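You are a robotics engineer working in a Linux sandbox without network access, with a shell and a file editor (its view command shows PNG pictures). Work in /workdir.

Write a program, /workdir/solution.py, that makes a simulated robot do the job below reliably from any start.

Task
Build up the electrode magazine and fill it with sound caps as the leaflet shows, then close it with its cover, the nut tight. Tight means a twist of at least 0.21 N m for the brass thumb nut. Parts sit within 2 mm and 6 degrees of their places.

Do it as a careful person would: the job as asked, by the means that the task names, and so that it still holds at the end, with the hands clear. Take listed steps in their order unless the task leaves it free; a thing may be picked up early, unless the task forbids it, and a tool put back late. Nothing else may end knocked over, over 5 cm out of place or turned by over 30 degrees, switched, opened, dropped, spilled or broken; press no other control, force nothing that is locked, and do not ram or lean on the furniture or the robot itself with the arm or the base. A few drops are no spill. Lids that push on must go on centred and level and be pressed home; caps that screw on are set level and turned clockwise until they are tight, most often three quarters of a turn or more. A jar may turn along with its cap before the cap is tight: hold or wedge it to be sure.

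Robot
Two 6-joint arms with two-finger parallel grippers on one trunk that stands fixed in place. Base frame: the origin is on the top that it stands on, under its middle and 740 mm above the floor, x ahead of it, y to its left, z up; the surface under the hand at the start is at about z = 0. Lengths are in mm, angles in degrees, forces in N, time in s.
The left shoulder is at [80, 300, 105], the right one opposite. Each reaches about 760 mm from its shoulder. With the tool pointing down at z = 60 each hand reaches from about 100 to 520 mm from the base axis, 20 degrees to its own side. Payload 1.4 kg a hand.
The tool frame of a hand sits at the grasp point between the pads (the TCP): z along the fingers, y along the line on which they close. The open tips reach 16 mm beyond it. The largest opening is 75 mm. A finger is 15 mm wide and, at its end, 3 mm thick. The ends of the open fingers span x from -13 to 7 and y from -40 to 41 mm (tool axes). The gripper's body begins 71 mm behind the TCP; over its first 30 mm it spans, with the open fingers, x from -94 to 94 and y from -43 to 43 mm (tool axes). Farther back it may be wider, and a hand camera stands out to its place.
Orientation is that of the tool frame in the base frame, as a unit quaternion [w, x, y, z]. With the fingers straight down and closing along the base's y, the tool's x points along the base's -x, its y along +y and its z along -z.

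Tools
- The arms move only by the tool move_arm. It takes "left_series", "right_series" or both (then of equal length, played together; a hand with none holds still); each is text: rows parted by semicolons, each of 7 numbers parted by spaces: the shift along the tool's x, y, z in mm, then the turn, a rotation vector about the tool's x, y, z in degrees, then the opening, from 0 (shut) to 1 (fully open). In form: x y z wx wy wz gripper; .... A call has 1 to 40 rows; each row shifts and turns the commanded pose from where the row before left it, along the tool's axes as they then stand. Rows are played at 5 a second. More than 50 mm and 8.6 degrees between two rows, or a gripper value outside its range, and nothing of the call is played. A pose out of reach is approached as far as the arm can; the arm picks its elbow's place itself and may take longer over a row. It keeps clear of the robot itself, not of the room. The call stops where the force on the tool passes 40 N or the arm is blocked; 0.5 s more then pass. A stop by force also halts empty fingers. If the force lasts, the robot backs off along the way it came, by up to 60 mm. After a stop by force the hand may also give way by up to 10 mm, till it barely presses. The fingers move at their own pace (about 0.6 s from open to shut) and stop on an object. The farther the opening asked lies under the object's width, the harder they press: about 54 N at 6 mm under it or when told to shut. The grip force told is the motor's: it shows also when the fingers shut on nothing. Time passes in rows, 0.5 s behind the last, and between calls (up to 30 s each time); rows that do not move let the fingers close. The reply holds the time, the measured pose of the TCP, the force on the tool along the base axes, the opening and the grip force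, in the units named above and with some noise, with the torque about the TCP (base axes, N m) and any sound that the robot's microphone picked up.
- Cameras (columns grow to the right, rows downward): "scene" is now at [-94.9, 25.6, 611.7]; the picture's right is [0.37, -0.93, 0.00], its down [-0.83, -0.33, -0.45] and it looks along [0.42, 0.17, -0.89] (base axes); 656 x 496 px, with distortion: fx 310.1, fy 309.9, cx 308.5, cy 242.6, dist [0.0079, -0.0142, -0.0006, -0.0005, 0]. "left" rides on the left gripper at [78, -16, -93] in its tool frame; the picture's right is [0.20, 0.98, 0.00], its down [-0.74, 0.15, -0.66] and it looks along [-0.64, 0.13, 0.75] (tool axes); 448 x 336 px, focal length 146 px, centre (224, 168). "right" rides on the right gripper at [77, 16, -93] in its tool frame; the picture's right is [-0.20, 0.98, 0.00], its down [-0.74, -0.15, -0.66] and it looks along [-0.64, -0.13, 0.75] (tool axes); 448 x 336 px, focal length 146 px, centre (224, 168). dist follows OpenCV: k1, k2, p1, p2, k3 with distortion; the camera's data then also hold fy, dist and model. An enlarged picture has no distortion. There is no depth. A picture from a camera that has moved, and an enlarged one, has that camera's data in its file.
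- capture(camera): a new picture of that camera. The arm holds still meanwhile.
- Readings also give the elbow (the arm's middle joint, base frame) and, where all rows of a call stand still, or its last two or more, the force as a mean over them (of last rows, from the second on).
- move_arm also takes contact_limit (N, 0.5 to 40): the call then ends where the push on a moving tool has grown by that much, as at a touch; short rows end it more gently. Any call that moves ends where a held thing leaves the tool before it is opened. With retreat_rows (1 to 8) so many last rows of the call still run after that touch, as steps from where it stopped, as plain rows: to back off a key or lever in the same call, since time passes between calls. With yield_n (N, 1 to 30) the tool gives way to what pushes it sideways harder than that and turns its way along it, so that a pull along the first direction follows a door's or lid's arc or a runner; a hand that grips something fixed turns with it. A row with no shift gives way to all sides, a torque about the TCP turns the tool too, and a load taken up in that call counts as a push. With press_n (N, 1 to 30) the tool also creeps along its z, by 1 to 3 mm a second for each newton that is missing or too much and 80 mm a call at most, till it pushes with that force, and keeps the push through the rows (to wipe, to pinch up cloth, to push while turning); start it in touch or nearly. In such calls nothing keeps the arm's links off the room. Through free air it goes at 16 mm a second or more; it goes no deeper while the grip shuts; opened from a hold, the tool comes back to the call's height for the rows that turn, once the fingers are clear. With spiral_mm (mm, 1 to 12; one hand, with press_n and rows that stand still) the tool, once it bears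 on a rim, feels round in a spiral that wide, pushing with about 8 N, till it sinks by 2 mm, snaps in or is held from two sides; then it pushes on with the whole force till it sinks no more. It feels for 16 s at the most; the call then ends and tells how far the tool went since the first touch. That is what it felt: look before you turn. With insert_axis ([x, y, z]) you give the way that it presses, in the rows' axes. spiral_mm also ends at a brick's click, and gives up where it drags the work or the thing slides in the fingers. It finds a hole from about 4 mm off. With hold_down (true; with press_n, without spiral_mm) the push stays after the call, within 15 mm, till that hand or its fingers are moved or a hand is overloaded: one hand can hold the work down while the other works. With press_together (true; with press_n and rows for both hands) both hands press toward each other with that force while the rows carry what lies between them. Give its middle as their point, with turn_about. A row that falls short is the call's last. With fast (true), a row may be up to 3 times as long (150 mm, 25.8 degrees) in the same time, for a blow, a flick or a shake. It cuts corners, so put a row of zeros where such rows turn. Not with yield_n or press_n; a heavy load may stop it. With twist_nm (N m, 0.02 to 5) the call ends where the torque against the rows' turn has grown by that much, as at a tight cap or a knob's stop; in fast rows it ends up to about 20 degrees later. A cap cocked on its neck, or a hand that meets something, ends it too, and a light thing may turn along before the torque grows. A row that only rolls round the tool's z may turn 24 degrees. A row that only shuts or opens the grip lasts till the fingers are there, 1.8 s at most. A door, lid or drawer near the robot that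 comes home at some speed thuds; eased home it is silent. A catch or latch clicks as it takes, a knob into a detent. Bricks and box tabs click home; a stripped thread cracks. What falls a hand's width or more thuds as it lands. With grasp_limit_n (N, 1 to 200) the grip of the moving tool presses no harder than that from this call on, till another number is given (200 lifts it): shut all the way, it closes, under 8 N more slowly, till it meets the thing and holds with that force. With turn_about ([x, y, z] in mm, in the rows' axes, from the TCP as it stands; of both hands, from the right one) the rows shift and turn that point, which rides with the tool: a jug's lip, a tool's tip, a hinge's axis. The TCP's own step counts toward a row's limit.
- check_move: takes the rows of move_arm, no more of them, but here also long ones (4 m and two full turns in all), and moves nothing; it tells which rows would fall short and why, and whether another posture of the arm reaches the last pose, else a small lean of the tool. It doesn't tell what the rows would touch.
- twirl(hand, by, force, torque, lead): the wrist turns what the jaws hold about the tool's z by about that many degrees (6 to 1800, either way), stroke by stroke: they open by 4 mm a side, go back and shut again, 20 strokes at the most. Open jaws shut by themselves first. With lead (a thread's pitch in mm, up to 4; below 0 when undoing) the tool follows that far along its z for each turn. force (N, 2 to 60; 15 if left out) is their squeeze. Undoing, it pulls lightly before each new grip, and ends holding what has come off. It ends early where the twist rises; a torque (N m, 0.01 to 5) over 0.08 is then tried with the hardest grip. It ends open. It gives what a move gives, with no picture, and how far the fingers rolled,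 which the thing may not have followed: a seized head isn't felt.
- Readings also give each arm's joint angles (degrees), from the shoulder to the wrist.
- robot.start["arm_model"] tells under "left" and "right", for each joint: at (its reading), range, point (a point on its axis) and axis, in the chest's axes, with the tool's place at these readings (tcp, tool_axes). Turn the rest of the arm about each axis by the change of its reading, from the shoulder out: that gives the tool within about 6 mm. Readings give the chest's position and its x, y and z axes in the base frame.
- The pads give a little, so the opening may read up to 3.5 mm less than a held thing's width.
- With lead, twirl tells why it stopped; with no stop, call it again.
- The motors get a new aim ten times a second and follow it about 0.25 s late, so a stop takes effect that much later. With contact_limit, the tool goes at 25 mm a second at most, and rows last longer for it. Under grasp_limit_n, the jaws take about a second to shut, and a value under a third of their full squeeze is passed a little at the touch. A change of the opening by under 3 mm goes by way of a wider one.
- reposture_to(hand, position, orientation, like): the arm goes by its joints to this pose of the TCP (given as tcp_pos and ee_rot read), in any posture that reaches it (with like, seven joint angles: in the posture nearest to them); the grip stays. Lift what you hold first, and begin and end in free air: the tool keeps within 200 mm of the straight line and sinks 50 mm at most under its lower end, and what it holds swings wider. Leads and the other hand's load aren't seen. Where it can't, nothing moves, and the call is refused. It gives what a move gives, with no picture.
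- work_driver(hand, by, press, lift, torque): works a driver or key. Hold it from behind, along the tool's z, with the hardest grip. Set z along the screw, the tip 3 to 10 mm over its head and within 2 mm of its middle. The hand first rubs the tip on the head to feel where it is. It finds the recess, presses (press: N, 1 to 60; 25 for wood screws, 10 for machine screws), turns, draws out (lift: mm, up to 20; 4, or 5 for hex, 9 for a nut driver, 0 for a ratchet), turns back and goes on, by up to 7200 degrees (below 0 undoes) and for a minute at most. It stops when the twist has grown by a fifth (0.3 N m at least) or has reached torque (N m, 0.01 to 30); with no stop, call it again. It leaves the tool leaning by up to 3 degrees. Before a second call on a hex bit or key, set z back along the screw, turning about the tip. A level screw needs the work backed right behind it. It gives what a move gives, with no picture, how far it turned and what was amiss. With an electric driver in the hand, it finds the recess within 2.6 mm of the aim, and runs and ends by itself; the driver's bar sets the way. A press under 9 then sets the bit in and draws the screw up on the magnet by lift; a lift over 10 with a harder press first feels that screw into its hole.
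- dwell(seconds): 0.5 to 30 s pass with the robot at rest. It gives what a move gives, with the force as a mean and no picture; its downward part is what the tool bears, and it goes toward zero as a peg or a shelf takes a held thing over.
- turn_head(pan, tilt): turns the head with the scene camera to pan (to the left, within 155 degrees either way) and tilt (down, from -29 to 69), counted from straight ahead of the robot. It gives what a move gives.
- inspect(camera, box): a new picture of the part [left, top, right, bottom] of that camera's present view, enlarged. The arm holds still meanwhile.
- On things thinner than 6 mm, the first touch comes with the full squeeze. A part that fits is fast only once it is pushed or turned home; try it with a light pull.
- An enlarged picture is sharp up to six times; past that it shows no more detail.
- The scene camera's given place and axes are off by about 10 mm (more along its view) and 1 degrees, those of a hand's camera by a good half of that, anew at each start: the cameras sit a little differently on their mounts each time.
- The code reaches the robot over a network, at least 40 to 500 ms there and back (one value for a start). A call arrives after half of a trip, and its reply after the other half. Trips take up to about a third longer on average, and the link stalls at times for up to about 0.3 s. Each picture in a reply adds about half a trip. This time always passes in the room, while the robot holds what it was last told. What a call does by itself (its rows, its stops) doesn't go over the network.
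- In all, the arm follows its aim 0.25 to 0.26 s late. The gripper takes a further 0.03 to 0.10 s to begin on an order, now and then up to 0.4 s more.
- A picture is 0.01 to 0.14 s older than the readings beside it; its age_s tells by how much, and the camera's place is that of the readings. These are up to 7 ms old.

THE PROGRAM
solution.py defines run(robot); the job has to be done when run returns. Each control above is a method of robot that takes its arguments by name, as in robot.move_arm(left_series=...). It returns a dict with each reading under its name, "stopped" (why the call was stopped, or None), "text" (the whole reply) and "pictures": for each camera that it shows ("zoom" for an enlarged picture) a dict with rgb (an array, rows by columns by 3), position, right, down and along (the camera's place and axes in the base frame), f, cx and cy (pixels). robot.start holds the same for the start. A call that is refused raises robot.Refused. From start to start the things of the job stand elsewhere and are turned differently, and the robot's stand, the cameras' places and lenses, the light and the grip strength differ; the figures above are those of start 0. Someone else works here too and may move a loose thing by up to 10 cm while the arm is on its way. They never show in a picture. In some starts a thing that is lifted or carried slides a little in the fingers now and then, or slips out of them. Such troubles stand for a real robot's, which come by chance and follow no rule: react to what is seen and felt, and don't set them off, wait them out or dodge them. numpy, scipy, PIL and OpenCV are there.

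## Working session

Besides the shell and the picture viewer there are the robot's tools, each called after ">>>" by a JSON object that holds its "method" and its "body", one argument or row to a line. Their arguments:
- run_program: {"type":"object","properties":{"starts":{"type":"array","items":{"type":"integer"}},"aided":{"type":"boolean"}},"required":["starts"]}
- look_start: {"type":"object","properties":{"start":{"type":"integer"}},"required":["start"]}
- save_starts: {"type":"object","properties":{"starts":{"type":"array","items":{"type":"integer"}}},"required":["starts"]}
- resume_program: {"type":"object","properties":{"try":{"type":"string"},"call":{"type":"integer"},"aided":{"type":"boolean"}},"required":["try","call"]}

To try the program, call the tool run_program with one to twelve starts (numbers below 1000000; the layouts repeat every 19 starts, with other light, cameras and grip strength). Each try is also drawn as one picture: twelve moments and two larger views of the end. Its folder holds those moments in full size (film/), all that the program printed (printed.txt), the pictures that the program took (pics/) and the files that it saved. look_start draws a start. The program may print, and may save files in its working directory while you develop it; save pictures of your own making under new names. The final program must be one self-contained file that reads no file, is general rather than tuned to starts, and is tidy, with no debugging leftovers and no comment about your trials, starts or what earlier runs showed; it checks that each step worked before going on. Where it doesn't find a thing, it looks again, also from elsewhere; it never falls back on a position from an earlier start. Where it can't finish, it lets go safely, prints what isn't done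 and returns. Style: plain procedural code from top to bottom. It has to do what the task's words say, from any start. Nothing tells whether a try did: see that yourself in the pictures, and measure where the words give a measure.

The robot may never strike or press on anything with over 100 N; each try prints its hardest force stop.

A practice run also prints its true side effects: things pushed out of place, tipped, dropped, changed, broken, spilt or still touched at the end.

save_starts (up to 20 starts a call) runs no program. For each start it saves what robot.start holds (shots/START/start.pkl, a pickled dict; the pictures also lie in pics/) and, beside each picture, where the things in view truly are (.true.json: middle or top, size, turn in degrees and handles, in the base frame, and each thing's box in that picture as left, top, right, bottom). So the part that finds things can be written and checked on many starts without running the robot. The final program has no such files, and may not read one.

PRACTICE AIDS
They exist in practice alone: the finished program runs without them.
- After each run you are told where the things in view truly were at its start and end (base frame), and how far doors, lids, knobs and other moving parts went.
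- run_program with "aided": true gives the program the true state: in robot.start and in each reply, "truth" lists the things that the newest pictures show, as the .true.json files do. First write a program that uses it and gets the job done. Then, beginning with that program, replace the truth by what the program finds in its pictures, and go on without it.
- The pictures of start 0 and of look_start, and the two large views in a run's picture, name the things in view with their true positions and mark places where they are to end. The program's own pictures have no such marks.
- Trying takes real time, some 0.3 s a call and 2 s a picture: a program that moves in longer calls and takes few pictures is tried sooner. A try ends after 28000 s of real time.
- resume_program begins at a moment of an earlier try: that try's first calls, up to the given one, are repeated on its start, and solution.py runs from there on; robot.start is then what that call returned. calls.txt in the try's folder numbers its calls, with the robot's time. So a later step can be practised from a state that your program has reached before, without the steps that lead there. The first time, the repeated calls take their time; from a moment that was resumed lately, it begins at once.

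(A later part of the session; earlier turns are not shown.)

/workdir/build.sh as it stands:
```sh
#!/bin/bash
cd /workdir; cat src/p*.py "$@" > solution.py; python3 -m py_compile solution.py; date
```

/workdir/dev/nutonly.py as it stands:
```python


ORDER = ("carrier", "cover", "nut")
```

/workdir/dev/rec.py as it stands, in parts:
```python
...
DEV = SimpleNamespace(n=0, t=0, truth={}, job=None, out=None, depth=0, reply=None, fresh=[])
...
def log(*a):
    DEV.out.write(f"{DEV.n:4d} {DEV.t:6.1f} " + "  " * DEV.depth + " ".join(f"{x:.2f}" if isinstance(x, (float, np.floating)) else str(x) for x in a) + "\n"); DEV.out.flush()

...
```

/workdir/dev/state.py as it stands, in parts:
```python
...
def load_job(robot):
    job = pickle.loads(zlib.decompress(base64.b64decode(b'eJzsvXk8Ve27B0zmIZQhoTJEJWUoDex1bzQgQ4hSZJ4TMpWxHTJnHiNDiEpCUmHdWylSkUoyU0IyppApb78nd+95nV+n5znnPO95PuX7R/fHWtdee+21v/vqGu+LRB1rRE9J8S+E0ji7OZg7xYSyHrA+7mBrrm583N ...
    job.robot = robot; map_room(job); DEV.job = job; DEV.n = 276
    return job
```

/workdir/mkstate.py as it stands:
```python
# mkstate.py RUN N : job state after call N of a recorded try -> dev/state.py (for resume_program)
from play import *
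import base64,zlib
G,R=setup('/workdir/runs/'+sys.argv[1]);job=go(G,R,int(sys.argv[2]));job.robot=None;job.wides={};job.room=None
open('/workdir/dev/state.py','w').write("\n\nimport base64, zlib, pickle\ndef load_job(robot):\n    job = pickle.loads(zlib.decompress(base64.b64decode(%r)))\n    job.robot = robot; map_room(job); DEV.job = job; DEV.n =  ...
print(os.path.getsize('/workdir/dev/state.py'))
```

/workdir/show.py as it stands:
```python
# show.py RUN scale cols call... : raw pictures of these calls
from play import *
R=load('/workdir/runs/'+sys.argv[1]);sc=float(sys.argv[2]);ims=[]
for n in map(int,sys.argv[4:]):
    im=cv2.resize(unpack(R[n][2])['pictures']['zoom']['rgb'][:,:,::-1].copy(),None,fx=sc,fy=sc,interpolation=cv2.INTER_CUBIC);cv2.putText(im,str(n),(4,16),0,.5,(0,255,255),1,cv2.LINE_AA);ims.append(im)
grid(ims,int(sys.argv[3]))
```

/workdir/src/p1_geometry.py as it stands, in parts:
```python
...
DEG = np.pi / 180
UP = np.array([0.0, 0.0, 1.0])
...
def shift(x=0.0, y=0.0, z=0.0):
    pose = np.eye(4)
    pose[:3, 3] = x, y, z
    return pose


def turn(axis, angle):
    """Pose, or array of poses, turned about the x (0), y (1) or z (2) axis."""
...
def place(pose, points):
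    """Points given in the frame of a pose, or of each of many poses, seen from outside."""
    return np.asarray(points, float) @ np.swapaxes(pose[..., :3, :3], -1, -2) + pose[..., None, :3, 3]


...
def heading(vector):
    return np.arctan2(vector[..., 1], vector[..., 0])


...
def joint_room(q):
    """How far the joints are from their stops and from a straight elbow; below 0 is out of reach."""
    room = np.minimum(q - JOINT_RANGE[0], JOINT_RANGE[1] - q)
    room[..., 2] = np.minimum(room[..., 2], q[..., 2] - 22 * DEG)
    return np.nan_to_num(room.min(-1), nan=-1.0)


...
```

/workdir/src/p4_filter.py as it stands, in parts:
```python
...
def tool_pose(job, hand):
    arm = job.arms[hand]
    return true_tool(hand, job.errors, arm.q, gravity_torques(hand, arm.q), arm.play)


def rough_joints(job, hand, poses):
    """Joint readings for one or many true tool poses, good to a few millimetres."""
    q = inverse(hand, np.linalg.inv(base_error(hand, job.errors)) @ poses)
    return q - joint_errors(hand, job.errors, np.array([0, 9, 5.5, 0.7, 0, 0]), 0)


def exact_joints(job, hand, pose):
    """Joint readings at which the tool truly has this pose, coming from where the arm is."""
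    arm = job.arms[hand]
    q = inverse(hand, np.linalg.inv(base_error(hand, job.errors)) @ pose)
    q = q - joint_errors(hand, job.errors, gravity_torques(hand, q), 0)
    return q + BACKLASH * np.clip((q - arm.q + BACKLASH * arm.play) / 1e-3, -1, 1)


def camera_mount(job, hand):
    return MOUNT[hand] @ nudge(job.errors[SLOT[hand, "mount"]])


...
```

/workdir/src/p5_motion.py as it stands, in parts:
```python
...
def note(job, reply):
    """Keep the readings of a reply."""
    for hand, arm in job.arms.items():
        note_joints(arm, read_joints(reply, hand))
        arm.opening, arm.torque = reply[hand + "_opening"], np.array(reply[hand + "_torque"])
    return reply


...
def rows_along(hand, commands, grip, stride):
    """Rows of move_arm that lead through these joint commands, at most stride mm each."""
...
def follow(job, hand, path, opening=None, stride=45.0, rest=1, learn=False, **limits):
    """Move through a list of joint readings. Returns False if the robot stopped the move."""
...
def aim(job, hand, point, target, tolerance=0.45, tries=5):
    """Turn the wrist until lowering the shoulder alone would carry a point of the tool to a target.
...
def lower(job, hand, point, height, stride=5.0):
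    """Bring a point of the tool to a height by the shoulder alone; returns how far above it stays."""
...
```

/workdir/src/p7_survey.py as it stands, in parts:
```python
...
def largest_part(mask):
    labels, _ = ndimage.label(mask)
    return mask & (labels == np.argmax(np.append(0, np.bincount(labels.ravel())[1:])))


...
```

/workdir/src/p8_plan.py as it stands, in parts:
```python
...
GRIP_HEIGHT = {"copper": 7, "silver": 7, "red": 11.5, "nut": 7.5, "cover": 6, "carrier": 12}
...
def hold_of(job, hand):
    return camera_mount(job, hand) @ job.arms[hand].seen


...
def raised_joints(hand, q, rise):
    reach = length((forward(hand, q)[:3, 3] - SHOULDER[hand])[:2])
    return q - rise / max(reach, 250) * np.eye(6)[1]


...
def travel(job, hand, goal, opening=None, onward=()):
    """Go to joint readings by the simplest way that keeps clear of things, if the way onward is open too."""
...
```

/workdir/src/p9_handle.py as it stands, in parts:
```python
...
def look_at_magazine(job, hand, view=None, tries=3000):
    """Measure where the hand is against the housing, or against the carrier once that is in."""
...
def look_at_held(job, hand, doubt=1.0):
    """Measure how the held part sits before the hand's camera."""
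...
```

View /workdir/pics/a.png

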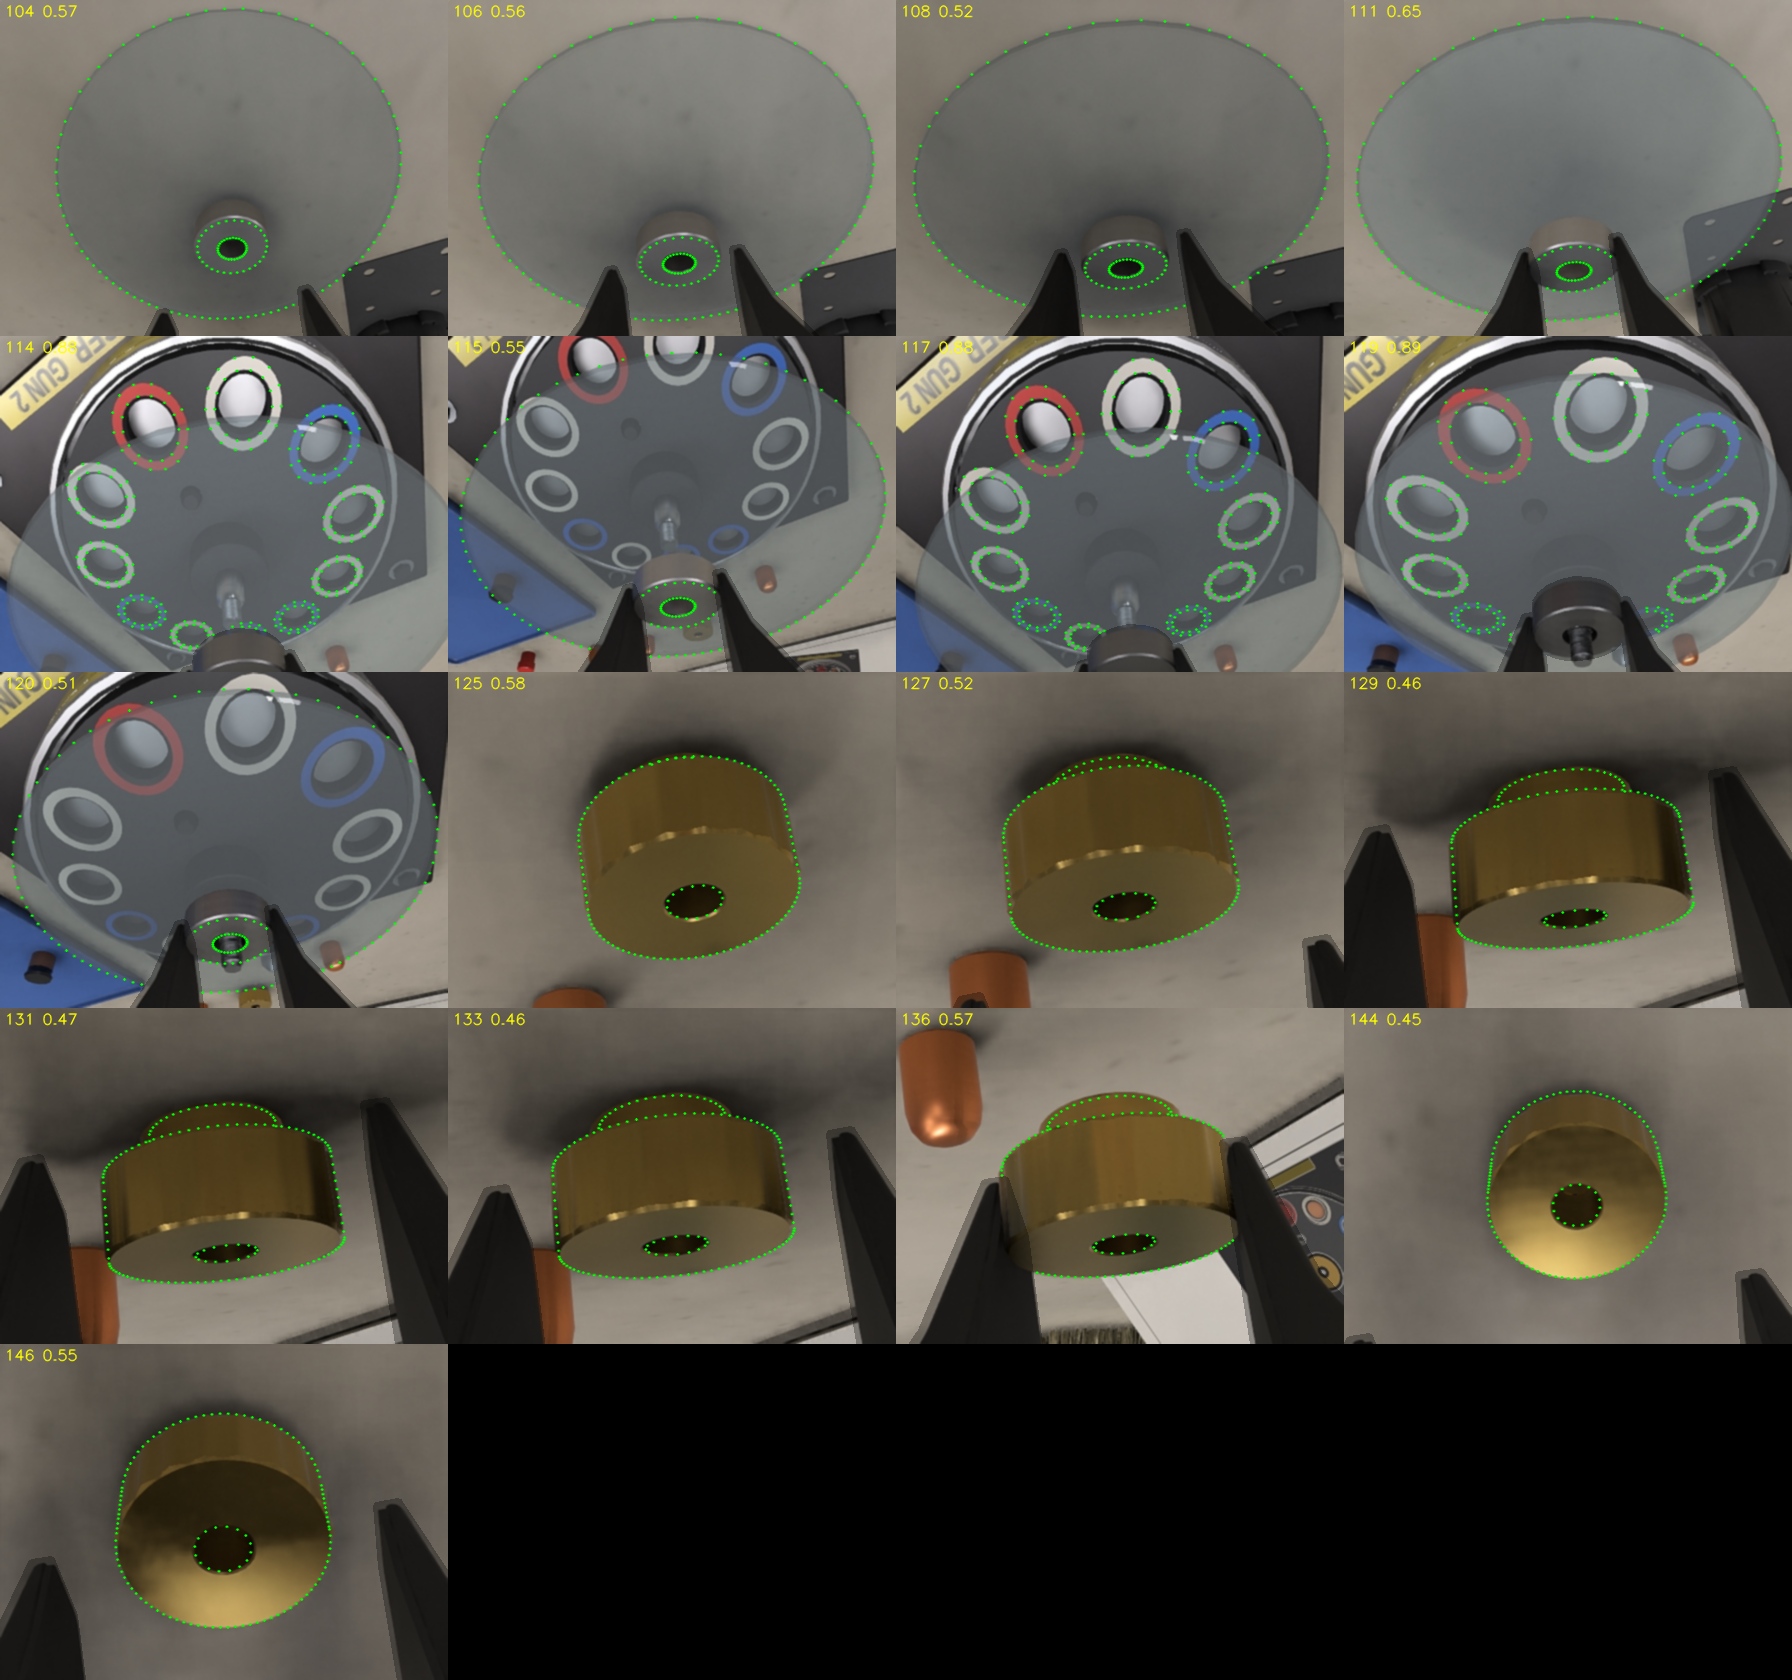

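```bash
cd /workdir && python3 show.py 021_start6 0.6 4 $(for n in 299 305 314 323 332 335 341 350; do echo $((n-276)); done)
```

```text
(no output)
```

View /workdir/pics/a.png

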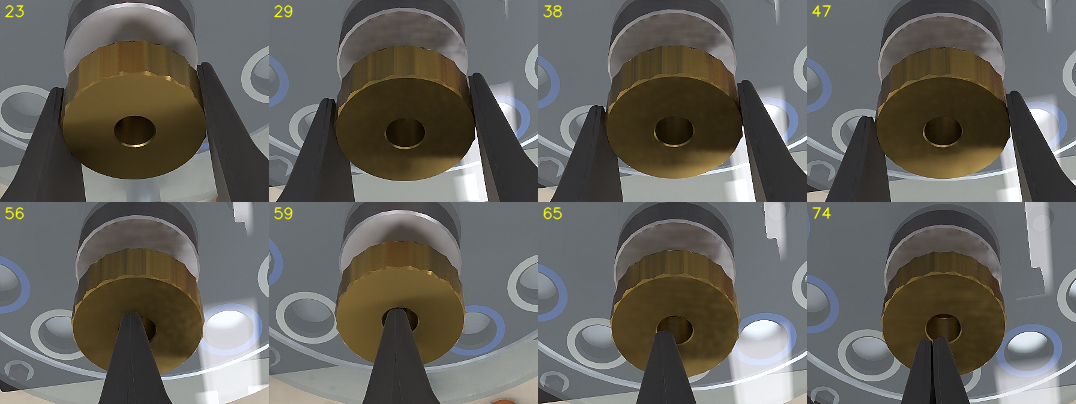

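```bash
cd /workdir && cat > dev/exp12.py <<'EOF'


def real_run(robot):
    job=load_job(robot);hand='right';arm=job.arms[hand];H=job.fixed['housing']
    hold0=shift(z=16+GRIP_HEIGHT['nut'])@turn(1,np.pi)
    def tool(yaw,z,hold=None): return H@shift(z=z)@turn(2,yaw)@np.linalg.inv(hold_of(job,hand) if hold is None else hold)
    def foot(): return (np.linalg.inv(H)@tool_pose(job,hand)@hold_of(job,hand))[:3,3]
    yaws=-DEG*np.arange(0,720,10);q=rough_joints(job,hand,np.array([tool(y,70,hold0) for y in yaws]))
    yaws=yaws[largest_part((joint_room(q)>1*DEG)&(np.abs(q[:,5])<110*DEG))];log('yaws',yaws/DEG)
    travel(job,hand,rough_joints(job,hand,tool(yaws[0],100)))
    look_at_magazine(job,hand);look_at_held(job,hand)
    g=exact_joints(job,hand,tool(yaws[0],74))
    follow(job,hand,[raised_joints(hand,g,15),raised_joints(hand,g,7)],stride=15,rest=2,learn=True);look_at_magazine(job,hand)
    for _ in range(2):
        log('aim',aim(job,hand,hold_of(job,hand)[:3,3],place(H,[75.5*UP])[0]));look_at_magazine(job,hand)
    def st(*a): r=DEV.reply;log(*a,'F',r[hand+'_contact_force'],'M',r[hand+'_torque'],'lag',(arm.command-arm.q)/DEG,'q6',arm.q[5]/DEG,'grip',r[hand+'_gripper_force'],arm.opening,'off',(np.linalg.inv(H)@tool_pose(job,hand)@hold0)[:3,3])
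    lower(job,hand,hold_of(job,hand)[:3,3],68);st('lower');look_at_magazine(job,hand)
    z=foot()[2]
    for k in range(14):
        ok=follow(job,hand,[exact_joints(job,hand,tool(y,z-(6 if k==0 else 1))) for y in yaws],rest=2,twist_nm=0.25);st('turn',k,ok)
        if not ok: log(DEV.reply['text']);break
        look_at_magazine(job,hand);look_at_held(job,hand);z=foot()[2]
        follow(job,hand,[],32+16,rest=2)
        follow(job,hand,[exact_joints(job,hand,tool(y,z,hold0)) for y in yaws[::-1]],rest=2);st('back')
        lower(job,hand,hold0[:3,3],z);st('low')
        follow(job,hand,[],0,rest=2,grasp_limit_n=20);st('shut')
        arm.seen=np.linalg.inv(tool_pose(job,hand)@camera_mount(job,hand))@H@shift(z=z)@turn(2,yaws[0])
    look_at_magazine(job,hand);look_at_held(job,hand);z=foot()[2]
    follow(job,hand,[],rest=2);st('rest')
    def more(k,d):
        q=arm.command.copy();q[5]+=d*DEG
        r=note(job,robot.move_arm(**{hand+'_series':rows_along(hand,[arm.command,q],0,45)[0]+';0 0 0 0 0 0 0;0 0 0 0 0 0 0'}));arm.command=q;st('more',k)
    for k in range(10): more(k,1)
    follow(job,hand,[],0,rest=2,grasp_limit_n=200);st('hard')
    for k in range(15): more(k,1.5)
EOF
./build.sh dev/nutonly.py dev/rec.py dev/state.py dev/exp12.py
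```

```text
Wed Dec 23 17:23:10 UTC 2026
```

>>> {"method": "resume_program", "body": {
  "try": "017_start6",
  "call": 276,
  "aided": true
}}

```text
start 6: the program ran to its end; ended at 390 s after 51 calls; force stops 0; side effects: cm nut is still touched; picture: runs/022_start6/film.png
truly, at the start (base frame, mm): black cap carrier middle [154.0, -169.0, 13.0], turned -7.0 degrees; red end stop middle [684.0, -238.0, 11.0], turned -23.0 degrees; domed copper cap middle [614.0, -107.0, 11.0], turned 96.0 degrees; domed copper cap middle [315.0, -336.0, 11.0], turned 150.0 degrees; pointed silver cap middle [484.0, -88.0, 12.0], turned 84.0 degrees; domed copper cap middle [425.0, -421.0, 11.0], turned -10.0 degrees; pointed silver cap middle [384.0, -304.0, 12.0], turned 6.0 degrees; pointed silver cap middle [538.0, -323.0, 16.0], turned 126.0 degrees; domed copper cap middle [650.0, -161.0, 11.0], turned 110.0 degrees; domed copper cap middle [511.0, -383.0, 15.0], turned -25.0 degrees; pointed silver cap middle [668.0, -346.0, 16.0], turned 16.0 degrees; domed copper cap middle [473.0, -40.0, 11.0], turned -106.0 degrees; clear magazine cover middle [142.0, 145.0, 8.0], turned -107.0 degrees; brass thumb nut middle [564.0, -66.0, 9.0], turned 159.0 degrees; burnt welding cap middle [532.0, -250.0, 14.0], turned -45.0 degrees; blue cap tray middle [566.0, -318.0, 5.0], turned -45.0 degrees
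truly, at the end (base frame, mm): black cap carrier middle [392.0, -159.0, 37.0], turned -45.0 degrees; red end stop middle [684.0, -238.0, 11.0], turned -23.0 degrees; domed copper cap middle [614.0, -107.0, 11.0], turned 96.0 degrees; domed copper cap middle [315.0, -336.0, 11.0], turned 150.0 degrees; pointed silver cap middle [484.0, -88.0, 12.0], turned 84.0 degrees; domed copper cap middle [425.0, -421.0, 11.0], turned -10.0 degrees; pointed silver cap middle [384.0, -304.0, 12.0], turned 6.0 degrees; pointed silver cap middle [538.0, -323.0, 16.0], turned 126.0 degrees; domed copper cap middle [650.0, -161.0, 11.0], turned 110.0 degrees; pointed silver cap middle [668.0, -346.0, 16.0], turned 16.0 degrees; domed copper cap middle [473.0, -40.0, 11.0], turned -106.0 degrees; clear magazine cover middle [393.0, -159.0, 57.0], turned -156.0 degrees; brass thumb nut middle [392.0, -159.0, 81.0], turned 46.0 degrees; white spatter guard middle [-297.0, 424.0, 8.0], turned -45.0 degrees; blue cap tray middle [566.0, -318.0, 5.0], turned -45.0 degrees; burnt welding cap middle [566.0, -352.0, 14.0], turned -45.0 degrees
```

```bash
cd /workdir && cat runs/022*/log.txt | grep -v look_at_mag | sed 's/sup \([0-9.]*\) surp [0-9.]* n [0-9]* \[[^]]*\]/\1/; s/F \[[^]]*\]//' | cut -c1-170
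```

```text
 276    0.0 yaws [ -90. -100. -110. -120. -130. -140. -150. -160. -170. -180. -190. -200. -210. -220. -230. -240. -250. -260. -270. -280. -290. -300. -310.]
 280  330.0 look_at_held -> 0.66 rel [  0.7   1.1 101.9] lean 0.51 yaw -90.39 open 31.00 true [394.0, -161.0, 113.0] tilt 1
 284  335.2 aim 0.33
 293  346.1 aim 0.25
 295  348.2 lower  M [0.06, -0.1, 0.05] lag [-0.3  1.8 -0.6  0.6 -0.  -0. ] q6 -103.50 grip 51.50 31.00 off [ 0.5  0.  73.1]
 297  355.3 STOPPED move_arm stopped in row 24 (right hand): the torque grew by the amount asked; the commanded pose is now the measured one [1.0, 0.5, -0.3] [-4.6, -0.4,
 297  355.3 turn 0 False  M [-0.57, 0.42, -0.12] lag [  10.5   -8.8   13.9   -2.     1.2 -138.7] q6 35.20 grip 51.60 31.00 off [-0.5 -1.3 69.3]
 297  355.3 time_s: 355.3
left_tcp_pos: [-234.8, 558.2, 150.5]
left_ee_rot: [-0.032, 0.927, -0.358, -0.111]
left_contact_force: [1.0, 0.5, -0.3]
left_torque: [0.02, -0.01, 0.01]
left_opening: 75.0
left_gripper_force: 0.2
left_joint angles: [-138.3, 25.3, 0.0, 66.9, 74.6, 91.0, -0.6]
left_elbow: [-39.0, 388.0, 344.2]
right_tcp_pos: [393.6, -160.3, 91.8]
right_ee_rot: [-0.002, 0.138, 0.99, -0.012]
right_contact_force: [-4.6, -0.4, -2.7]
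right_torque: [-0.57, 0.42, -0.12]
right_opening: 31.0
right_gripper_force: 51.6
right_joint angles: [19.2, 29.1, 0.0, 75.6, 76.2, 91.2, 35.2]
right_elbow: [200.1, -251.1, 336.0]
right joints allow a turn about the tool's z of: [80.0, -150.0]
chest position: [-0.1, 0.2, 105.1]
chest axes: [[1.0, 0.0, 0.0], [0.0, 1.0, 0.0], [0.0, 0.0, 1.0]]
head pan, tilt: [-35.0, 54.9]
stopped in row 24 (right hand): the torque grew by the amount asked; the commanded pose is now the measured one
 299  355.3 look_at_held -> 0.59 rel [ 0.7 -0.5 70.3] lean 0.51 yaw 122.79 open 31.00 true [392.0, -159.0, 81.0] tilt 0
 301  357.7 rest  M [-0.19, 0.08, 0.0] lag [-0.   0.  -0.   0.2 -0.1  0.1] q6 33.30 grip 51.20 31.00 off [ 0.  -0.3 69.3]
 302  358.9 more 0  M [-0.08, 0.07, 0.11] lag [-0.1  0.  -0.   0.2 -0.   0.9] q6 33.50 grip 51.40 31.00 off [ 0.  -0.3 69.3]
 303  360.1 more 1  M [0.14, -0.06, 0.08] lag [-0.   0.  -0.   0.1 -0.1  1.4] q6 34.00 grip 50.90 31.00 off [-0.3 -0.5 69.3]
 304  361.4 more 2  M [0.4, -0.21, 0.16] lag [-0.   0.  -0.   0.  -0.2  1.6] q6 34.80 grip 50.80 31.00 off [-0.8 -0.8 69.3]
 305  362.6 more 3  M [0.42, -0.21, 0.16] lag [ 0.   0.  -0.  -0.  -0.2  1.8] q6 35.61 grip 50.50 31.00 off [-1.  -1.2 69.4]
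 306  363.8 more 4  M [0.43, -0.26, 0.14] lag [ 0.1  0.  -0.  -0.1 -0.3  1.9] q6 36.50 grip 51.20 31.00 off [-1.4 -1.6 69.3]
 307  365.0 more 5  M [0.39, -0.27, 0.13] lag [ 0.1  0.  -0.  -0.2 -0.3  2.1] q6 37.31 grip 51.20 31.00 off [-1.5 -1.9 69.3]
 308  366.3 more 6  M [0.47, -0.3, 0.11] lag [ 0.2 -0.  -0.1 -0.3 -0.3  2. ] q6 38.40 grip 51.00 31.00 off [-1.5 -2.2 69.3]
 309  367.5 more 7  M [0.53, -0.29, 0.1] lag [ 0.2 -0.  -0.  -0.4 -0.4  2.1] q6 39.30 grip 50.90 31.00 off [-1.4 -2.3 69.1]
 310  368.7 more 8  M [0.59, -0.28, 0.11] lag [ 0.2 -0.  -0.1 -0.5 -0.5  2. ] q6 40.40 grip 51.30 31.00 off [-1.4 -2.5 69.2]
 311  369.9 more 9  M [0.57, -0.34, 0.1] lag [ 0.2 -0.  -0.1 -0.6 -0.6  2.3] q6 41.10 grip 50.60 31.00 off [-1.5 -2.5 69.1]
 312  371.0 hard  M [0.53, -0.33, 0.14] lag [ 0.2  0.  -0.1 -0.5 -0.6  2.1] q6 41.30 grip 51.10 31.00 off [-1.4 -2.5 69. ]
 313  372.4 more 0  M [0.65, -0.35, 0.09] lag [ 0.3 -0.  -0.1 -0.7 -0.6  2.4] q6 42.50 grip 50.80 31.00 off [-1.5 -2.5 69. ]
 314  373.6 more 1  M [0.75, -0.4, 0.11] lag [ 0.4 -0.1 -0.1 -0.9 -0.8  2.3] q6 44.10 grip 50.80 31.00 off [-1.4 -2.6 69.1]
 315  374.8 more 2  M [0.73, -0.41, 0.12] lag [ 0.5 -0.  -0.1 -1.  -0.8  2.6] q6 45.30 grip 51.00 31.00 off [-1.6 -2.3 69.1]
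 316  376.1 more 3  M [0.76, -0.44, 0.08] lag [ 0.6 -0.  -0.1 -1.2 -0.8  2.7] q6 46.70 grip 51.20 31.00 off [-1.5 -2.3 69.1]
 317  377.3 more 4  M [0.76, -0.45, 0.13] lag [ 0.7 -0.1 -0.1 -1.4 -1.   2.8] q6 48.10 grip 51.50 31.00 off [-1.5 -2.4 69.1]
 318  378.5 more 5  M [0.82, -0.47, 0.14] lag [ 0.7 -0.  -0.1 -1.5 -1.2  2.9] q6 49.49 grip 51.40 31.00 off [-1.6 -2.5 69.1]
 319  379.7 more 6  M [0.83, -0.54, 0.16] lag [ 0.8 -0.1 -0.1 -1.7 -1.2  3.1] q6 50.80 grip 51.20 31.10 off [-1.5 -2.4 69.1]
 320  381.0 more 7  M [0.92, -0.59, 0.1] lag [ 0.8 -0.1 -0.1 -1.9 -1.4  3.1] q6 52.30 grip 51.50 31.10 off [-1.5 -2.5 69.1]
 321  382.2 more 8  M [0.96, -0.62, 0.13] lag [ 0.8 -0.  -0.2 -2.1 -1.7  2.9] q6 54.00 grip 51.00 31.10 off [-1.5 -2.4 68.9]
 322  383.4 more 9  M [0.92, -0.66, 0.09] lag [ 0.9 -0.  -0.2 -2.2 -1.7  3.3] q6 55.10 grip 50.70 31.20 off [-1.4 -2.4 69. ]
 323  384.6 more 10  M [0.95, -0.71, 0.14] lag [ 0.9 -0.  -0.2 -2.5 -1.9  3.3] q6 56.60 grip 51.20 31.20 off [-1.4 -2.5 69. ]
 324  385.9 more 11  M [1.0, -0.72, 0.13] lag [ 0.9  0.  -0.2 -2.6 -2.   3.3] q6 58.11 grip 50.60 31.30 off [-1.5 -2.5 68.8]
 325  387.1 more 12  M [0.92, -0.7, 0.1] lag [ 0.9  0.  -0.2 -2.9 -2.3  3.1] q6 59.80 grip 51.20 31.30 off [-1.4 -2.5 68.7]
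 326  388.3 more 13  M [0.87, -0.72, 0.15] lag [ 0.9  0.  -0.2 -3.1 -2.3  3.3] q6 61.10 grip 50.70 31.40 off [-1.3 -2.9 68.7]
 327  389.5 more 14  M [0.88, -0.77, 0.13] lag [ 0.9  0.  -0.2 -3.3 -2.5  3.4] q6 62.50 grip 51.00 31.40 off [-1.1 -2.8 68.6]
 327  389.5 END 82.03
```

```bash
cd /workdir && python3 - <<'EOF'
s=open('dev/exp12.py').read()
a=s.index("    for k in range(14):")
s=s[:a]+'''    for k in range(9):
        for part in np.array_split(yaws[1:],1 if z>66.3 else 4):
            ok=follow(job,hand,[exact_joints(job,hand,tool(y,z-(6 if k==0 else 1))) for y in part],rest=2);st('turn',k,ok)
        look_at_magazine(job,hand);look_at_held(job,hand);z=foot()[2]
        follow(job,hand,[],32+16,rest=2)
        follow(job,hand,[exact_joints(job,hand,tool(y,z,hold0)) for y in yaws[::-1]],rest=2)
        lower(job,hand,hold0[:3,3],z)
        follow(job,hand,[],0,rest=2,grasp_limit_n=15);st('shut')
        arm.seen=np.linalg.inv(tool_pose(job,hand)@camera_mount(job,hand))@H@shift(z=z)@turn(2,yaws[0])
    y=yaws[0]
    for force in (20,30,45,200):
        follow(job,hand,[],0,rest=2,grasp_limit_n=force);st('grip',force)
        for k in range(3):
            follow(job,hand,[exact_joints(job,hand,tool(y-DEG*d,z)) for d in (4,8,12)],stride=5,rest=3);y-=12*DEG;st('more')
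        look_at_magazine(job,hand);look_at_held(job,hand)
'''
open('dev/exp12.py','w').write(s)
EOF
./build.sh dev/nutonly.py dev/rec.py dev/state.py dev/exp12.py
```

```text
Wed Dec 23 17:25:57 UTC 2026
```

>>> {"method": "resume_program", "body": {
  "try": "017_start6",
  "call": 276,
  "aided": true
}}

```text
start 6: the program ran to its end; ended at 569 s after 119 calls; force stops 0; side effects: cm nut is still touched; picture: runs/023_start6/film.png
truly, at the start (base frame, mm): black cap carrier middle [154.0, -169.0, 13.0], turned -7.0 degrees; red end stop middle [684.0, -238.0, 11.0], turned -23.0 degrees; domed copper cap middle [614.0, -107.0, 11.0], turned 96.0 degrees; domed copper cap middle [315.0, -336.0, 11.0], turned 150.0 degrees; pointed silver cap middle [484.0, -88.0, 12.0], turned 84.0 degrees; domed copper cap middle [425.0, -421.0, 11.0], turned -10.0 degrees; pointed silver cap middle [384.0, -304.0, 12.0], turned 6.0 degrees; pointed silver cap middle [538.0, -323.0, 16.0], turned 126.0 degrees; domed copper cap middle [650.0, -161.0, 11.0], turned 110.0 degrees; domed copper cap middle [511.0, -383.0, 15.0], turned -25.0 degrees; pointed silver cap middle [668.0, -346.0, 16.0], turned 16.0 degrees; domed copper cap middle [473.0, -40.0, 11.0], turned -106.0 degrees; clear magazine cover middle [142.0, 145.0, 8.0], turned -107.0 degrees; brass thumb nut middle [564.0, -66.0, 9.0], turned 159.0 degrees; burnt welding cap middle [532.0, -250.0, 14.0], turned -45.0 degrees; blue cap tray middle [566.0, -318.0, 5.0], turned -45.0 degrees
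truly, at the end (base frame, mm): black cap carrier middle [392.0, -159.0, 37.0], turned -45.0 degrees; red end stop middle [684.0, -238.0, 11.0], turned -23.0 degrees; domed copper cap middle [614.0, -107.0, 11.0], turned 96.0 degrees; domed copper cap middle [315.0, -336.0, 11.0], turned 150.0 degrees; pointed silver cap middle [484.0, -88.0, 12.0], turned 84.0 degrees; domed copper cap middle [425.0, -421.0, 11.0], turned -10.0 degrees; pointed silver cap middle [384.0, -304.0, 12.0], turned 6.0 degrees; pointed silver cap middle [538.0, -323.0, 16.0], turned 126.0 degrees; domed copper cap middle [511.0, -383.0, 15.0], turned -25.0 degrees; pointed silver cap middle [668.0, -346.0, 16.0], turned 16.0 degrees; domed copper cap middle [473.0, -40.0, 11.0], turned -106.0 degrees; clear magazine cover middle [393.0, -159.0, 57.0], turned -156.0 degrees; brass thumb nut middle [392.0, -159.0, 74.0], turned -84.0 degrees; burnt welding cap middle [532.0, -250.0, 14.0], turned -45.0 degrees; white spatter guard middle [-297.0, 424.0, 8.0], turned -45.0 degrees; blue cap tray middle [566.0, -318.0, 5.0], turned -45.0 degrees
```

```bash
cd /workdir && cat runs/023*/log.txt | grep -v look_at_mag | sed 's/sup \([0-9.]*\) surp [0-9.]* n [0-9]* \[[^]]*\]/\1/; s/F \[[^]]*\]//' | cut -c1-150
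```

```text
 276    0.0 yaws [ -90. -100. -110. -120. -130. -140. -150. -160. -170. -180. -190. -200. -210. -220. -230. -240. -250. -260. -270. -280. -290. -300. 
 280  330.0 look_at_held -> 0.65 rel [  0.5   0.7 101.6] lean 0.55 yaw -90.49 open 31.00 true [394.0, -161.0, 112.0] tilt 1
 292  345.8 aim 0.90
 299  354.0 aim 0.38
 301  356.1 lower  M [0.03, -0.09, 0.05] lag [-0.3  1.8 -0.7  0.5 -0.  -0. ] q6 -103.59 grip 50.80 31.00 off [-0.1  0.  73.4]
 303  363.4 turn 0 True  M [0.05, -0.05, 0.1] lag [-0.1 -1.4  0.2 -0.8  0.2  1.4] q6 102.60 grip 51.20 31.00 off [-0.1 -0.2 69.2]
 305  363.4 look_at_held -> 0.60 rel [ 1.7  1.1 69.8] lean 0.32 yaw 50.37 open 31.00 true [392.0, -159.0, 81.0] tilt 0
 309  375.6 shut  M [0.03, 0.01, 0.03] lag [-0.5  1.2 -0.5 -0.2 -0.2 -0.1] q6 -102.80 grip 13.40 30.70 off [ 0.  -4.2 72.4]
 310  382.6 turn 1 True  M [0.01, -0.23, 0.14] lag [-0.3 -1.6  0.2 -0.5  0.1  1.4] q6 102.30 grip 13.10 30.60 off [ 2.9  2.8 71.8]
 312  382.6 look_at_held -> 0.58 rel [ 1.2  0.7 69.5] lean 0.78 yaw 50.75 open 30.60 true [392.0, -159.0, 80.0] tilt 0
 316  395.3 shut  M [0.05, -0.04, 0.01] lag [-0.4  1.2 -0.6 -0.4 -0.3 -0.2] q6 -103.09 grip 14.90 31.20 off [ 0.1 -3.4 72. ]
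 317  402.3 turn 2 True  M [-0.1, -0.09, 0.14] lag [-0.3 -1.5  0.1 -0.5  0.   1.4] q6 102.30 grip 12.00 30.70 off [ 2.6  2.5 71.5]
 319  402.3 look_at_held -> 0.53 rel [ 1.1  0.6 68.7] lean 0.79 yaw 50.77 open 30.70 true [392.0, -159.0, 79.0] tilt 0
 323  414.5 shut  M [0.09, -0.01, 0.04] lag [-0.6  1.2 -0.5 -0.3 -0.3 -0.1] q6 -102.80 grip 14.00 31.40 off [-0.1 -3.8 71. ]
 324  421.6 turn 3 True  M [0.01, -0.24, 0.11] lag [-0.3 -1.7  0.3 -0.5  0.1  1.7] q6 102.10 grip 14.10 31.40 off [ 2.3  2.3 70. ]
 326  421.6 look_at_held -> 0.54 rel [ 1.2  0.8 67.8] lean 0.58 yaw 51.07 open 31.40 true [392.0, -159.0, 79.0] tilt 0
 330  433.8 shut  M [0.07, -0.01, 0.04] lag [-0.5  1.1 -0.6 -0.3 -0.2 -0.2] q6 -102.99 grip 13.10 31.40 off [-0.2 -4.5 69.4]
 331  440.8 turn 4 True  M [-0.01, -0.25, 0.14] lag [-0.3 -1.6  0.1 -0.3  0.1  1.3] q6 102.10 grip 13.30 31.40 off [ 2.9  2.9 68.6]
 333  440.8 look_at_held -> 0.55 rel [ 0.9  0.5 67.3] lean 0.81 yaw 50.78 open 31.40 true [392.0, -159.0, 78.0] tilt 0
 337  453.0 shut  M [0.0, -0.03, 0.02] lag [-0.5  1.1 -0.5 -0.1 -0.2 -0. ] q6 -103.10 grip 13.40 30.60 off [ 0.1 -3.8 69.5]
 338  460.1 turn 5 True  M [-0.05, 0.02, 0.09] lag [-0.2 -1.5 -0.1 -0.2  0.4  1.3] q6 102.40 grip 13.50 30.60 off [ 2.7  2.7 68.6]
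 340  460.1 look_at_held -> 0.56 rel [ 1.   0.5 66.5] lean 0.80 yaw 50.59 open 30.60 true [392.0, -159.0, 77.0] tilt 0
 344  472.5 shut  M [0.02, 0.11, 0.06] lag [-0.5  1.3 -0.6 -0.  -0.2 -0.1] q6 -103.19 grip 14.90 31.30 off [-0.1 -3.6 69.3]
 345  479.5 turn 6 True  M [-0.04, -0.21, 0.14] lag [-0.2 -1.7  0.2 -0.4 -1.4  1.6] q6 101.80 grip 14.20 31.20 off [ 2.6  2.3 68.4]
 347  479.5 look_at_held -> 0.57 rel [ 1.1  0.6 65.6] lean 0.62 yaw 50.82 open 31.20 true [392.0, -159.0, 76.0] tilt 0
 351  491.7 shut  M [-0.02, 0.18, 0.03] lag [-0.5  1.2 -0.5 -0.1 -0.2 -0.1] q6 -103.10 grip 13.90 31.40 off [-0.2 -3.4 67.9]
 352  494.6 turn 7 True  M [0.01, 0.31, 0.1] lag [-0.9  1.3 -2.   1.8  0.6  1.6] q6 -45.40 grip 14.60 31.40 off [-1.5 -1.8 67.9]
 353  497.6 turn 7 True  M [0.21, -0.12, 0.12] lag [-0.9  1.7 -0.6  2.3  0.6  1.3] q6 8.70 grip 13.80 31.40 off [-1.3  1.3 67.8]
 354  500.2 turn 7 True  M [0.15, -0.08, 0.09] lag [-0.8 -1.7 -0.1 -0.2 -1.4  1.4] q6 53.80 grip 14.10 31.40 off [-0.3  2.9 67.2]
 355  502.9 turn 7 True  M [-0.13, -0.13, 0.16] lag [-0.2 -1.4 -0.2 -0.  -1.7  1.6] q6 102.11 grip 14.30 31.40 off [ 2.2  2.2 67.1]
 357  502.9 look_at_held -> 0.54 rel [ 1.1  0.5 64.8] lean 0.79 yaw 50.89 open 31.40 true [392.0, -159.0, 75.0] tilt 0
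 361  515.1 shut  M [0.12, -0.16, 0.05] lag [-0.5  1.2 -0.5  0.1 -0.3 -0.1] q6 -103.20 grip 12.70 30.80 off [ 0.1 -4.8 67.6]
 362  517.9 turn 8 True  M [0.22, 0.02, 0.11] lag [-0.9  1.2 -1.7  1.6  0.6  1.2] q6 -45.00 grip 12.50 30.70 off [-2.6 -2.7 67.8]
 363  520.8 turn 8 True  M [0.25, -0.05, 0.14] lag [-0.8  1.1 -1.6  1.6  0.5  1.2] q6 8.70 grip 12.30 30.70 off [-2.8  1.9 67.4]
 364  523.4 turn 8 True  M [0.22, -0.15, 0.11] lag [-0.8 -1.4 -0.4  0.  -0.4  1.5] q6 53.40 grip 12.20 30.70 off [-0.5  4.4 67.3]
 365  526.0 turn 8 True  M [-0.08, -0.28, 0.15] lag [-0.1 -1.5 -0.1 -0.3 -1.7  1.4] q6 101.81 grip 12.30 30.70 off [ 3.2  3.4 67.2]
 367  526.0 look_at_held -> 0.49 rel [ 0.8  0.3 64.3] lean 1.05 yaw 50.58 open 30.70 true [392.0, -159.0, 75.0] tilt 0
 371  538.2 shut  M [0.03, 0.14, 0.0] lag [-0.5  1.3 -0.5  0.  -0.1 -0.1] q6 -103.09 grip 13.50 31.10 off [ 0.1 -1.4 67.3]
 372  539.2 grip 20  M [0.03, -0.06, 0.01] lag [-0.4  1.3 -0.5  0.1 -0.  -0.1] q6 -103.10 grip 19.60 31.00 off [ 0.1 -1.4 67.3]
 373  541.3 more  M [0.05, 0.08, 0.12] lag [-0.   1.  -1.8  1.6  0.6  1.1] q6 -91.10 grip 19.10 31.00 off [ 0.7 -1.9 67.5]
 374  543.1 more  M [-0.09, 0.0, 0.11] lag [-0.8  1.2 -2.   1.9 -1.3  1.1] q6 -79.11 grip 19.30 31.00 off [ 0.5 -1.7 67.4]
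 375  544.9 more  M [-0.24, 0.3, 0.13] lag [-1.   1.4 -2.3  2.2 -1.2  1.7] q6 -68.00 grip 17.70 30.60 off [-0.3 -2.1 67.5]
 377  544.9 look_at_held -> 0.56 rel [-0.9 -1.6 63.8] lean 0.20 yaw -124.91 open 30.60 true [392.0, -159.0, 75.0] tilt 0
 378  546.5 grip 30  M [-0.1, -0.03, 0.12] lag [-0.9  1.3 -2.1  2.1 -1.2  1.1] q6 -67.41 grip 29.70 30.40 off [-1.4 -2.6 67. ]
 379  548.3 more  M [-0.15, 0.36, 0.11] lag [-1.1  1.4 -2.4  2.6 -0.2  1.7] q6 -56.60 grip 30.40 30.40 off [-1.5 -2.2 67.2]
 380  550.3 more  M [0.11, 0.33, 0.12] lag [-1.   1.3 -2.3  2.5  0.8  1.4] q6 -45.10 grip 29.00 30.40 off [-1.4 -1.5 67.1]
 381  552.1 more  M [-0.01, -0.2, 0.13] lag [-0.9  1.1 -1.9  2.3 -1.1  0.9] q6 -33.60 grip 29.40 30.40 off [-1.5 -1.5 67. ]
 383  552.1 look_at_held -> 0.57 rel [-1.3 -0.6 63.7] lean 0.19 yaw -161.81 open 30.40 true [392.0, -159.0, 74.0] tilt 0
 384  553.7 grip 45  M [-0.09, -0.27, 0.1] lag [-0.9  1.  -1.9  2.2 -1.1  0.8] q6 -33.50 grip 39.80 30.20 off [-2.2 -1.3 66.9]
 385  555.9 more  M [0.11, 0.32, 0.15] lag [-0.9  1.3 -2.1  2.7  0.8  1.1] q6 -23.00 grip 40.00 30.20 off [-2.5 -0.5 67.1]
 386  558.0 more  M [0.23, 0.05, 0.13] lag [-0.9  1.3 -2.2  2.7  0.8  1.2] q6 -12.30 grip 40.20 30.10 off [-2.3  0.  67.1]
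 387  560.0 more  M [0.31, 0.1, 0.1] lag [-0.8  1.3 -2.2  2.7  0.7  1. ] q6 -1.40 grip 40.20 30.10 off [-2.   0.5 66.9]
 389  560.0 look_at_held -> 0.53 rel [-1.3  0.3 63.5] lean 0.09 yaw 162.23 open 30.10 true [392.0, -159.0, 74.0] tilt 0
 390  561.5 grip 200  M [0.25, -0.07, 0.1] lag [-0.8  1.3 -2.2  2.7  0.7  0.8] q6 -1.21 grip 50.30 30.00 off [-2.6  0.7 67.1]
 391  563.8 more  M [0.42, 0.13, 0.12] lag [-0.8 -2.2 -1.7  2.3  0.9  1.4] q6 9.00 grip 50.80 30.00 off [-2.1  1.  67. ]
 392  566.0 more  M [0.23, 0.28, 0.12] lag [-0.7 -2.   0.   2.4  0.7  1. ] q6 20.10 grip 50.80 30.00 off [-1.4  1.6 66.9]
 393  568.4 more  M [0.23, 0.14, 0.11] lag [-0.8 -1.7 -0.3  0.6  0.6  1.2] q6 30.80 grip 50.60 30.00 off [-1.7  2.1 66.8]
 395  568.4 look_at_held -> 0.50 rel [-0.6  1.1 63.3] lean 0.62 yaw 126.33 open 30.00 true [392.0, -159.0, 74.0] tilt 0
 395  568.4 END 360.82
```

```bash
cd /workdir && tail -3 runs/023_start6/calls.txt | cut -c1-200; cp dev/state.py dev/state_017_276.py; python3 mkstate.py 023_start6 119 && cat > dev/exp13.py <<'EOF'


def real_run(robot):
    job=load_job(robot);hand='right';arm=job.arms[hand];H=job.fixed['housing']
    hold0=shift(z=16+GRIP_HEIGHT['nut'])@turn(1,np.pi)
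    def tool(yaw,z,hold=None): return H@shift(z=z)@turn(2,yaw)@np.linalg.inv(hold_of(job,hand) if hold is None else hold)
    def st(*a): r=DEV.reply;log(*a,'F',r[hand+'_contact_force'],'M',r[hand+'_torque'],'lag',(arm.command-arm.q)/DEG,'q6',arm.q[5]/DEG,'grip',r[hand+'_gripper_force'],arm.opening,'off',(np.linalg.inv(H)@tool_pose(job,hand)@hold0)[:3,3])
    z=66
    for k in range(3):
        follow(job,hand,[],32+16,rest=2)
        y=heading((np.linalg.inv(H)@tool_pose(job,hand)@hold0)[:3,0])%(2*np.pi)-2*np.pi
        follow(job,hand,[exact_joints(job,hand,tool(a,z,hold0)) for a in np.linspace(y,-130*DEG,12)],rest=2);y=-130*DEG
        lower(job,hand,hold0[:3,3],z)
        follow(job,hand,[],0,rest=2,grasp_limit_n=(12,25,200)[k]);st('shut')
        arm.seen=np.linalg.inv(tool_pose(job,hand)@camera_mount(job,hand))@H@shift(z=65)@turn(2,y)
        for j in range(12):
            follow(job,hand,[exact_joints(job,hand,tool(y-DEG*d,65)) for d in (4,8,12)],stride=5,rest=3);y-=12*DEG;st('more')
            if j%4==3: look_at_magazine(job,hand);look_at_held(job,hand)
EOF
./build.sh dev/nutonly.py dev/rec.py dev/state.py dev/exp13.py
```

```text
393 568.4 s move_arm
394 568.5 s inspect
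395 568.8 s inspect
62854
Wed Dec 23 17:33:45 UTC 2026
```

>>> {"method": "resume_program", "body": {
  "try": "023_start6",
  "call": 395,
  "aided": true
}}

```text
start 6: the program ran to its end; ended at 684 s after 71 calls; force stops 0; side effects: cm nut is still touched; picture: runs/024_start6/film.png
truly, at the start (base frame, mm): black cap carrier middle [154.0, -169.0, 13.0], turned -7.0 degrees; red end stop middle [684.0, -238.0, 11.0], turned -23.0 degrees; domed copper cap middle [614.0, -107.0, 11.0], turned 96.0 degrees; domed copper cap middle [315.0, -336.0, 11.0], turned 150.0 degrees; pointed silver cap middle [484.0, -88.0, 12.0], turned 84.0 degrees; domed copper cap middle [425.0, -421.0, 11.0], turned -10.0 degrees; pointed silver cap middle [384.0, -304.0, 12.0], turned 6.0 degrees; pointed silver cap middle [538.0, -323.0, 16.0], turned 126.0 degrees; domed copper cap middle [650.0, -161.0, 11.0], turned 110.0 degrees; domed copper cap middle [511.0, -383.0, 15.0], turned -25.0 degrees; pointed silver cap middle [668.0, -346.0, 16.0], turned 16.0 degrees; domed copper cap middle [473.0, -40.0, 11.0], turned -106.0 degrees; clear magazine cover middle [142.0, 145.0, 8.0], turned -107.0 degrees; brass thumb nut middle [564.0, -66.0, 9.0], turned 159.0 degrees; burnt welding cap middle [532.0, -250.0, 14.0], turned -45.0 degrees; blue cap tray middle [566.0, -318.0, 5.0], turned -45.0 degrees
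truly, at the end (base frame, mm): black cap carrier middle [392.0, -159.0, 37.0], turned -45.0 degrees; domed copper cap middle [614.0, -107.0, 11.0], turned 96.0 degrees; domed copper cap middle [315.0, -336.0, 11.0], turned 150.0 degrees; pointed silver cap middle [484.0, -88.0, 12.0], turned 84.0 degrees; domed copper cap middle [425.0, -421.0, 11.0], turned -10.0 degrees; pointed silver cap middle [384.0, -304.0, 12.0], turned 6.0 degrees; pointed silver cap middle [538.0, -323.0, 16.0], turned 126.0 degrees; domed copper cap middle [511.0, -383.0, 15.0], turned -25.0 degrees; pointed silver cap middle [668.0, -346.0, 16.0], turned 16.0 degrees; domed copper cap middle [473.0, -40.0, 11.0], turned -106.0 degrees; clear magazine cover middle [393.0, -159.0, 57.0], turned -156.0 degrees; brass thumb nut middle [392.0, -159.0, 74.0], turned 177.0 degrees; burnt welding cap middle [532.0, -250.0, 14.0], turned -45.0 degrees; white spatter guard middle [-297.0, 424.0, 8.0], turned -45.0 degrees; blue cap tray middle [566.0, -318.0, 5.0], turned -45.0 degrees; burnt welding cap middle [566.0, -352.0, 14.0], turned -45.0 degrees
```

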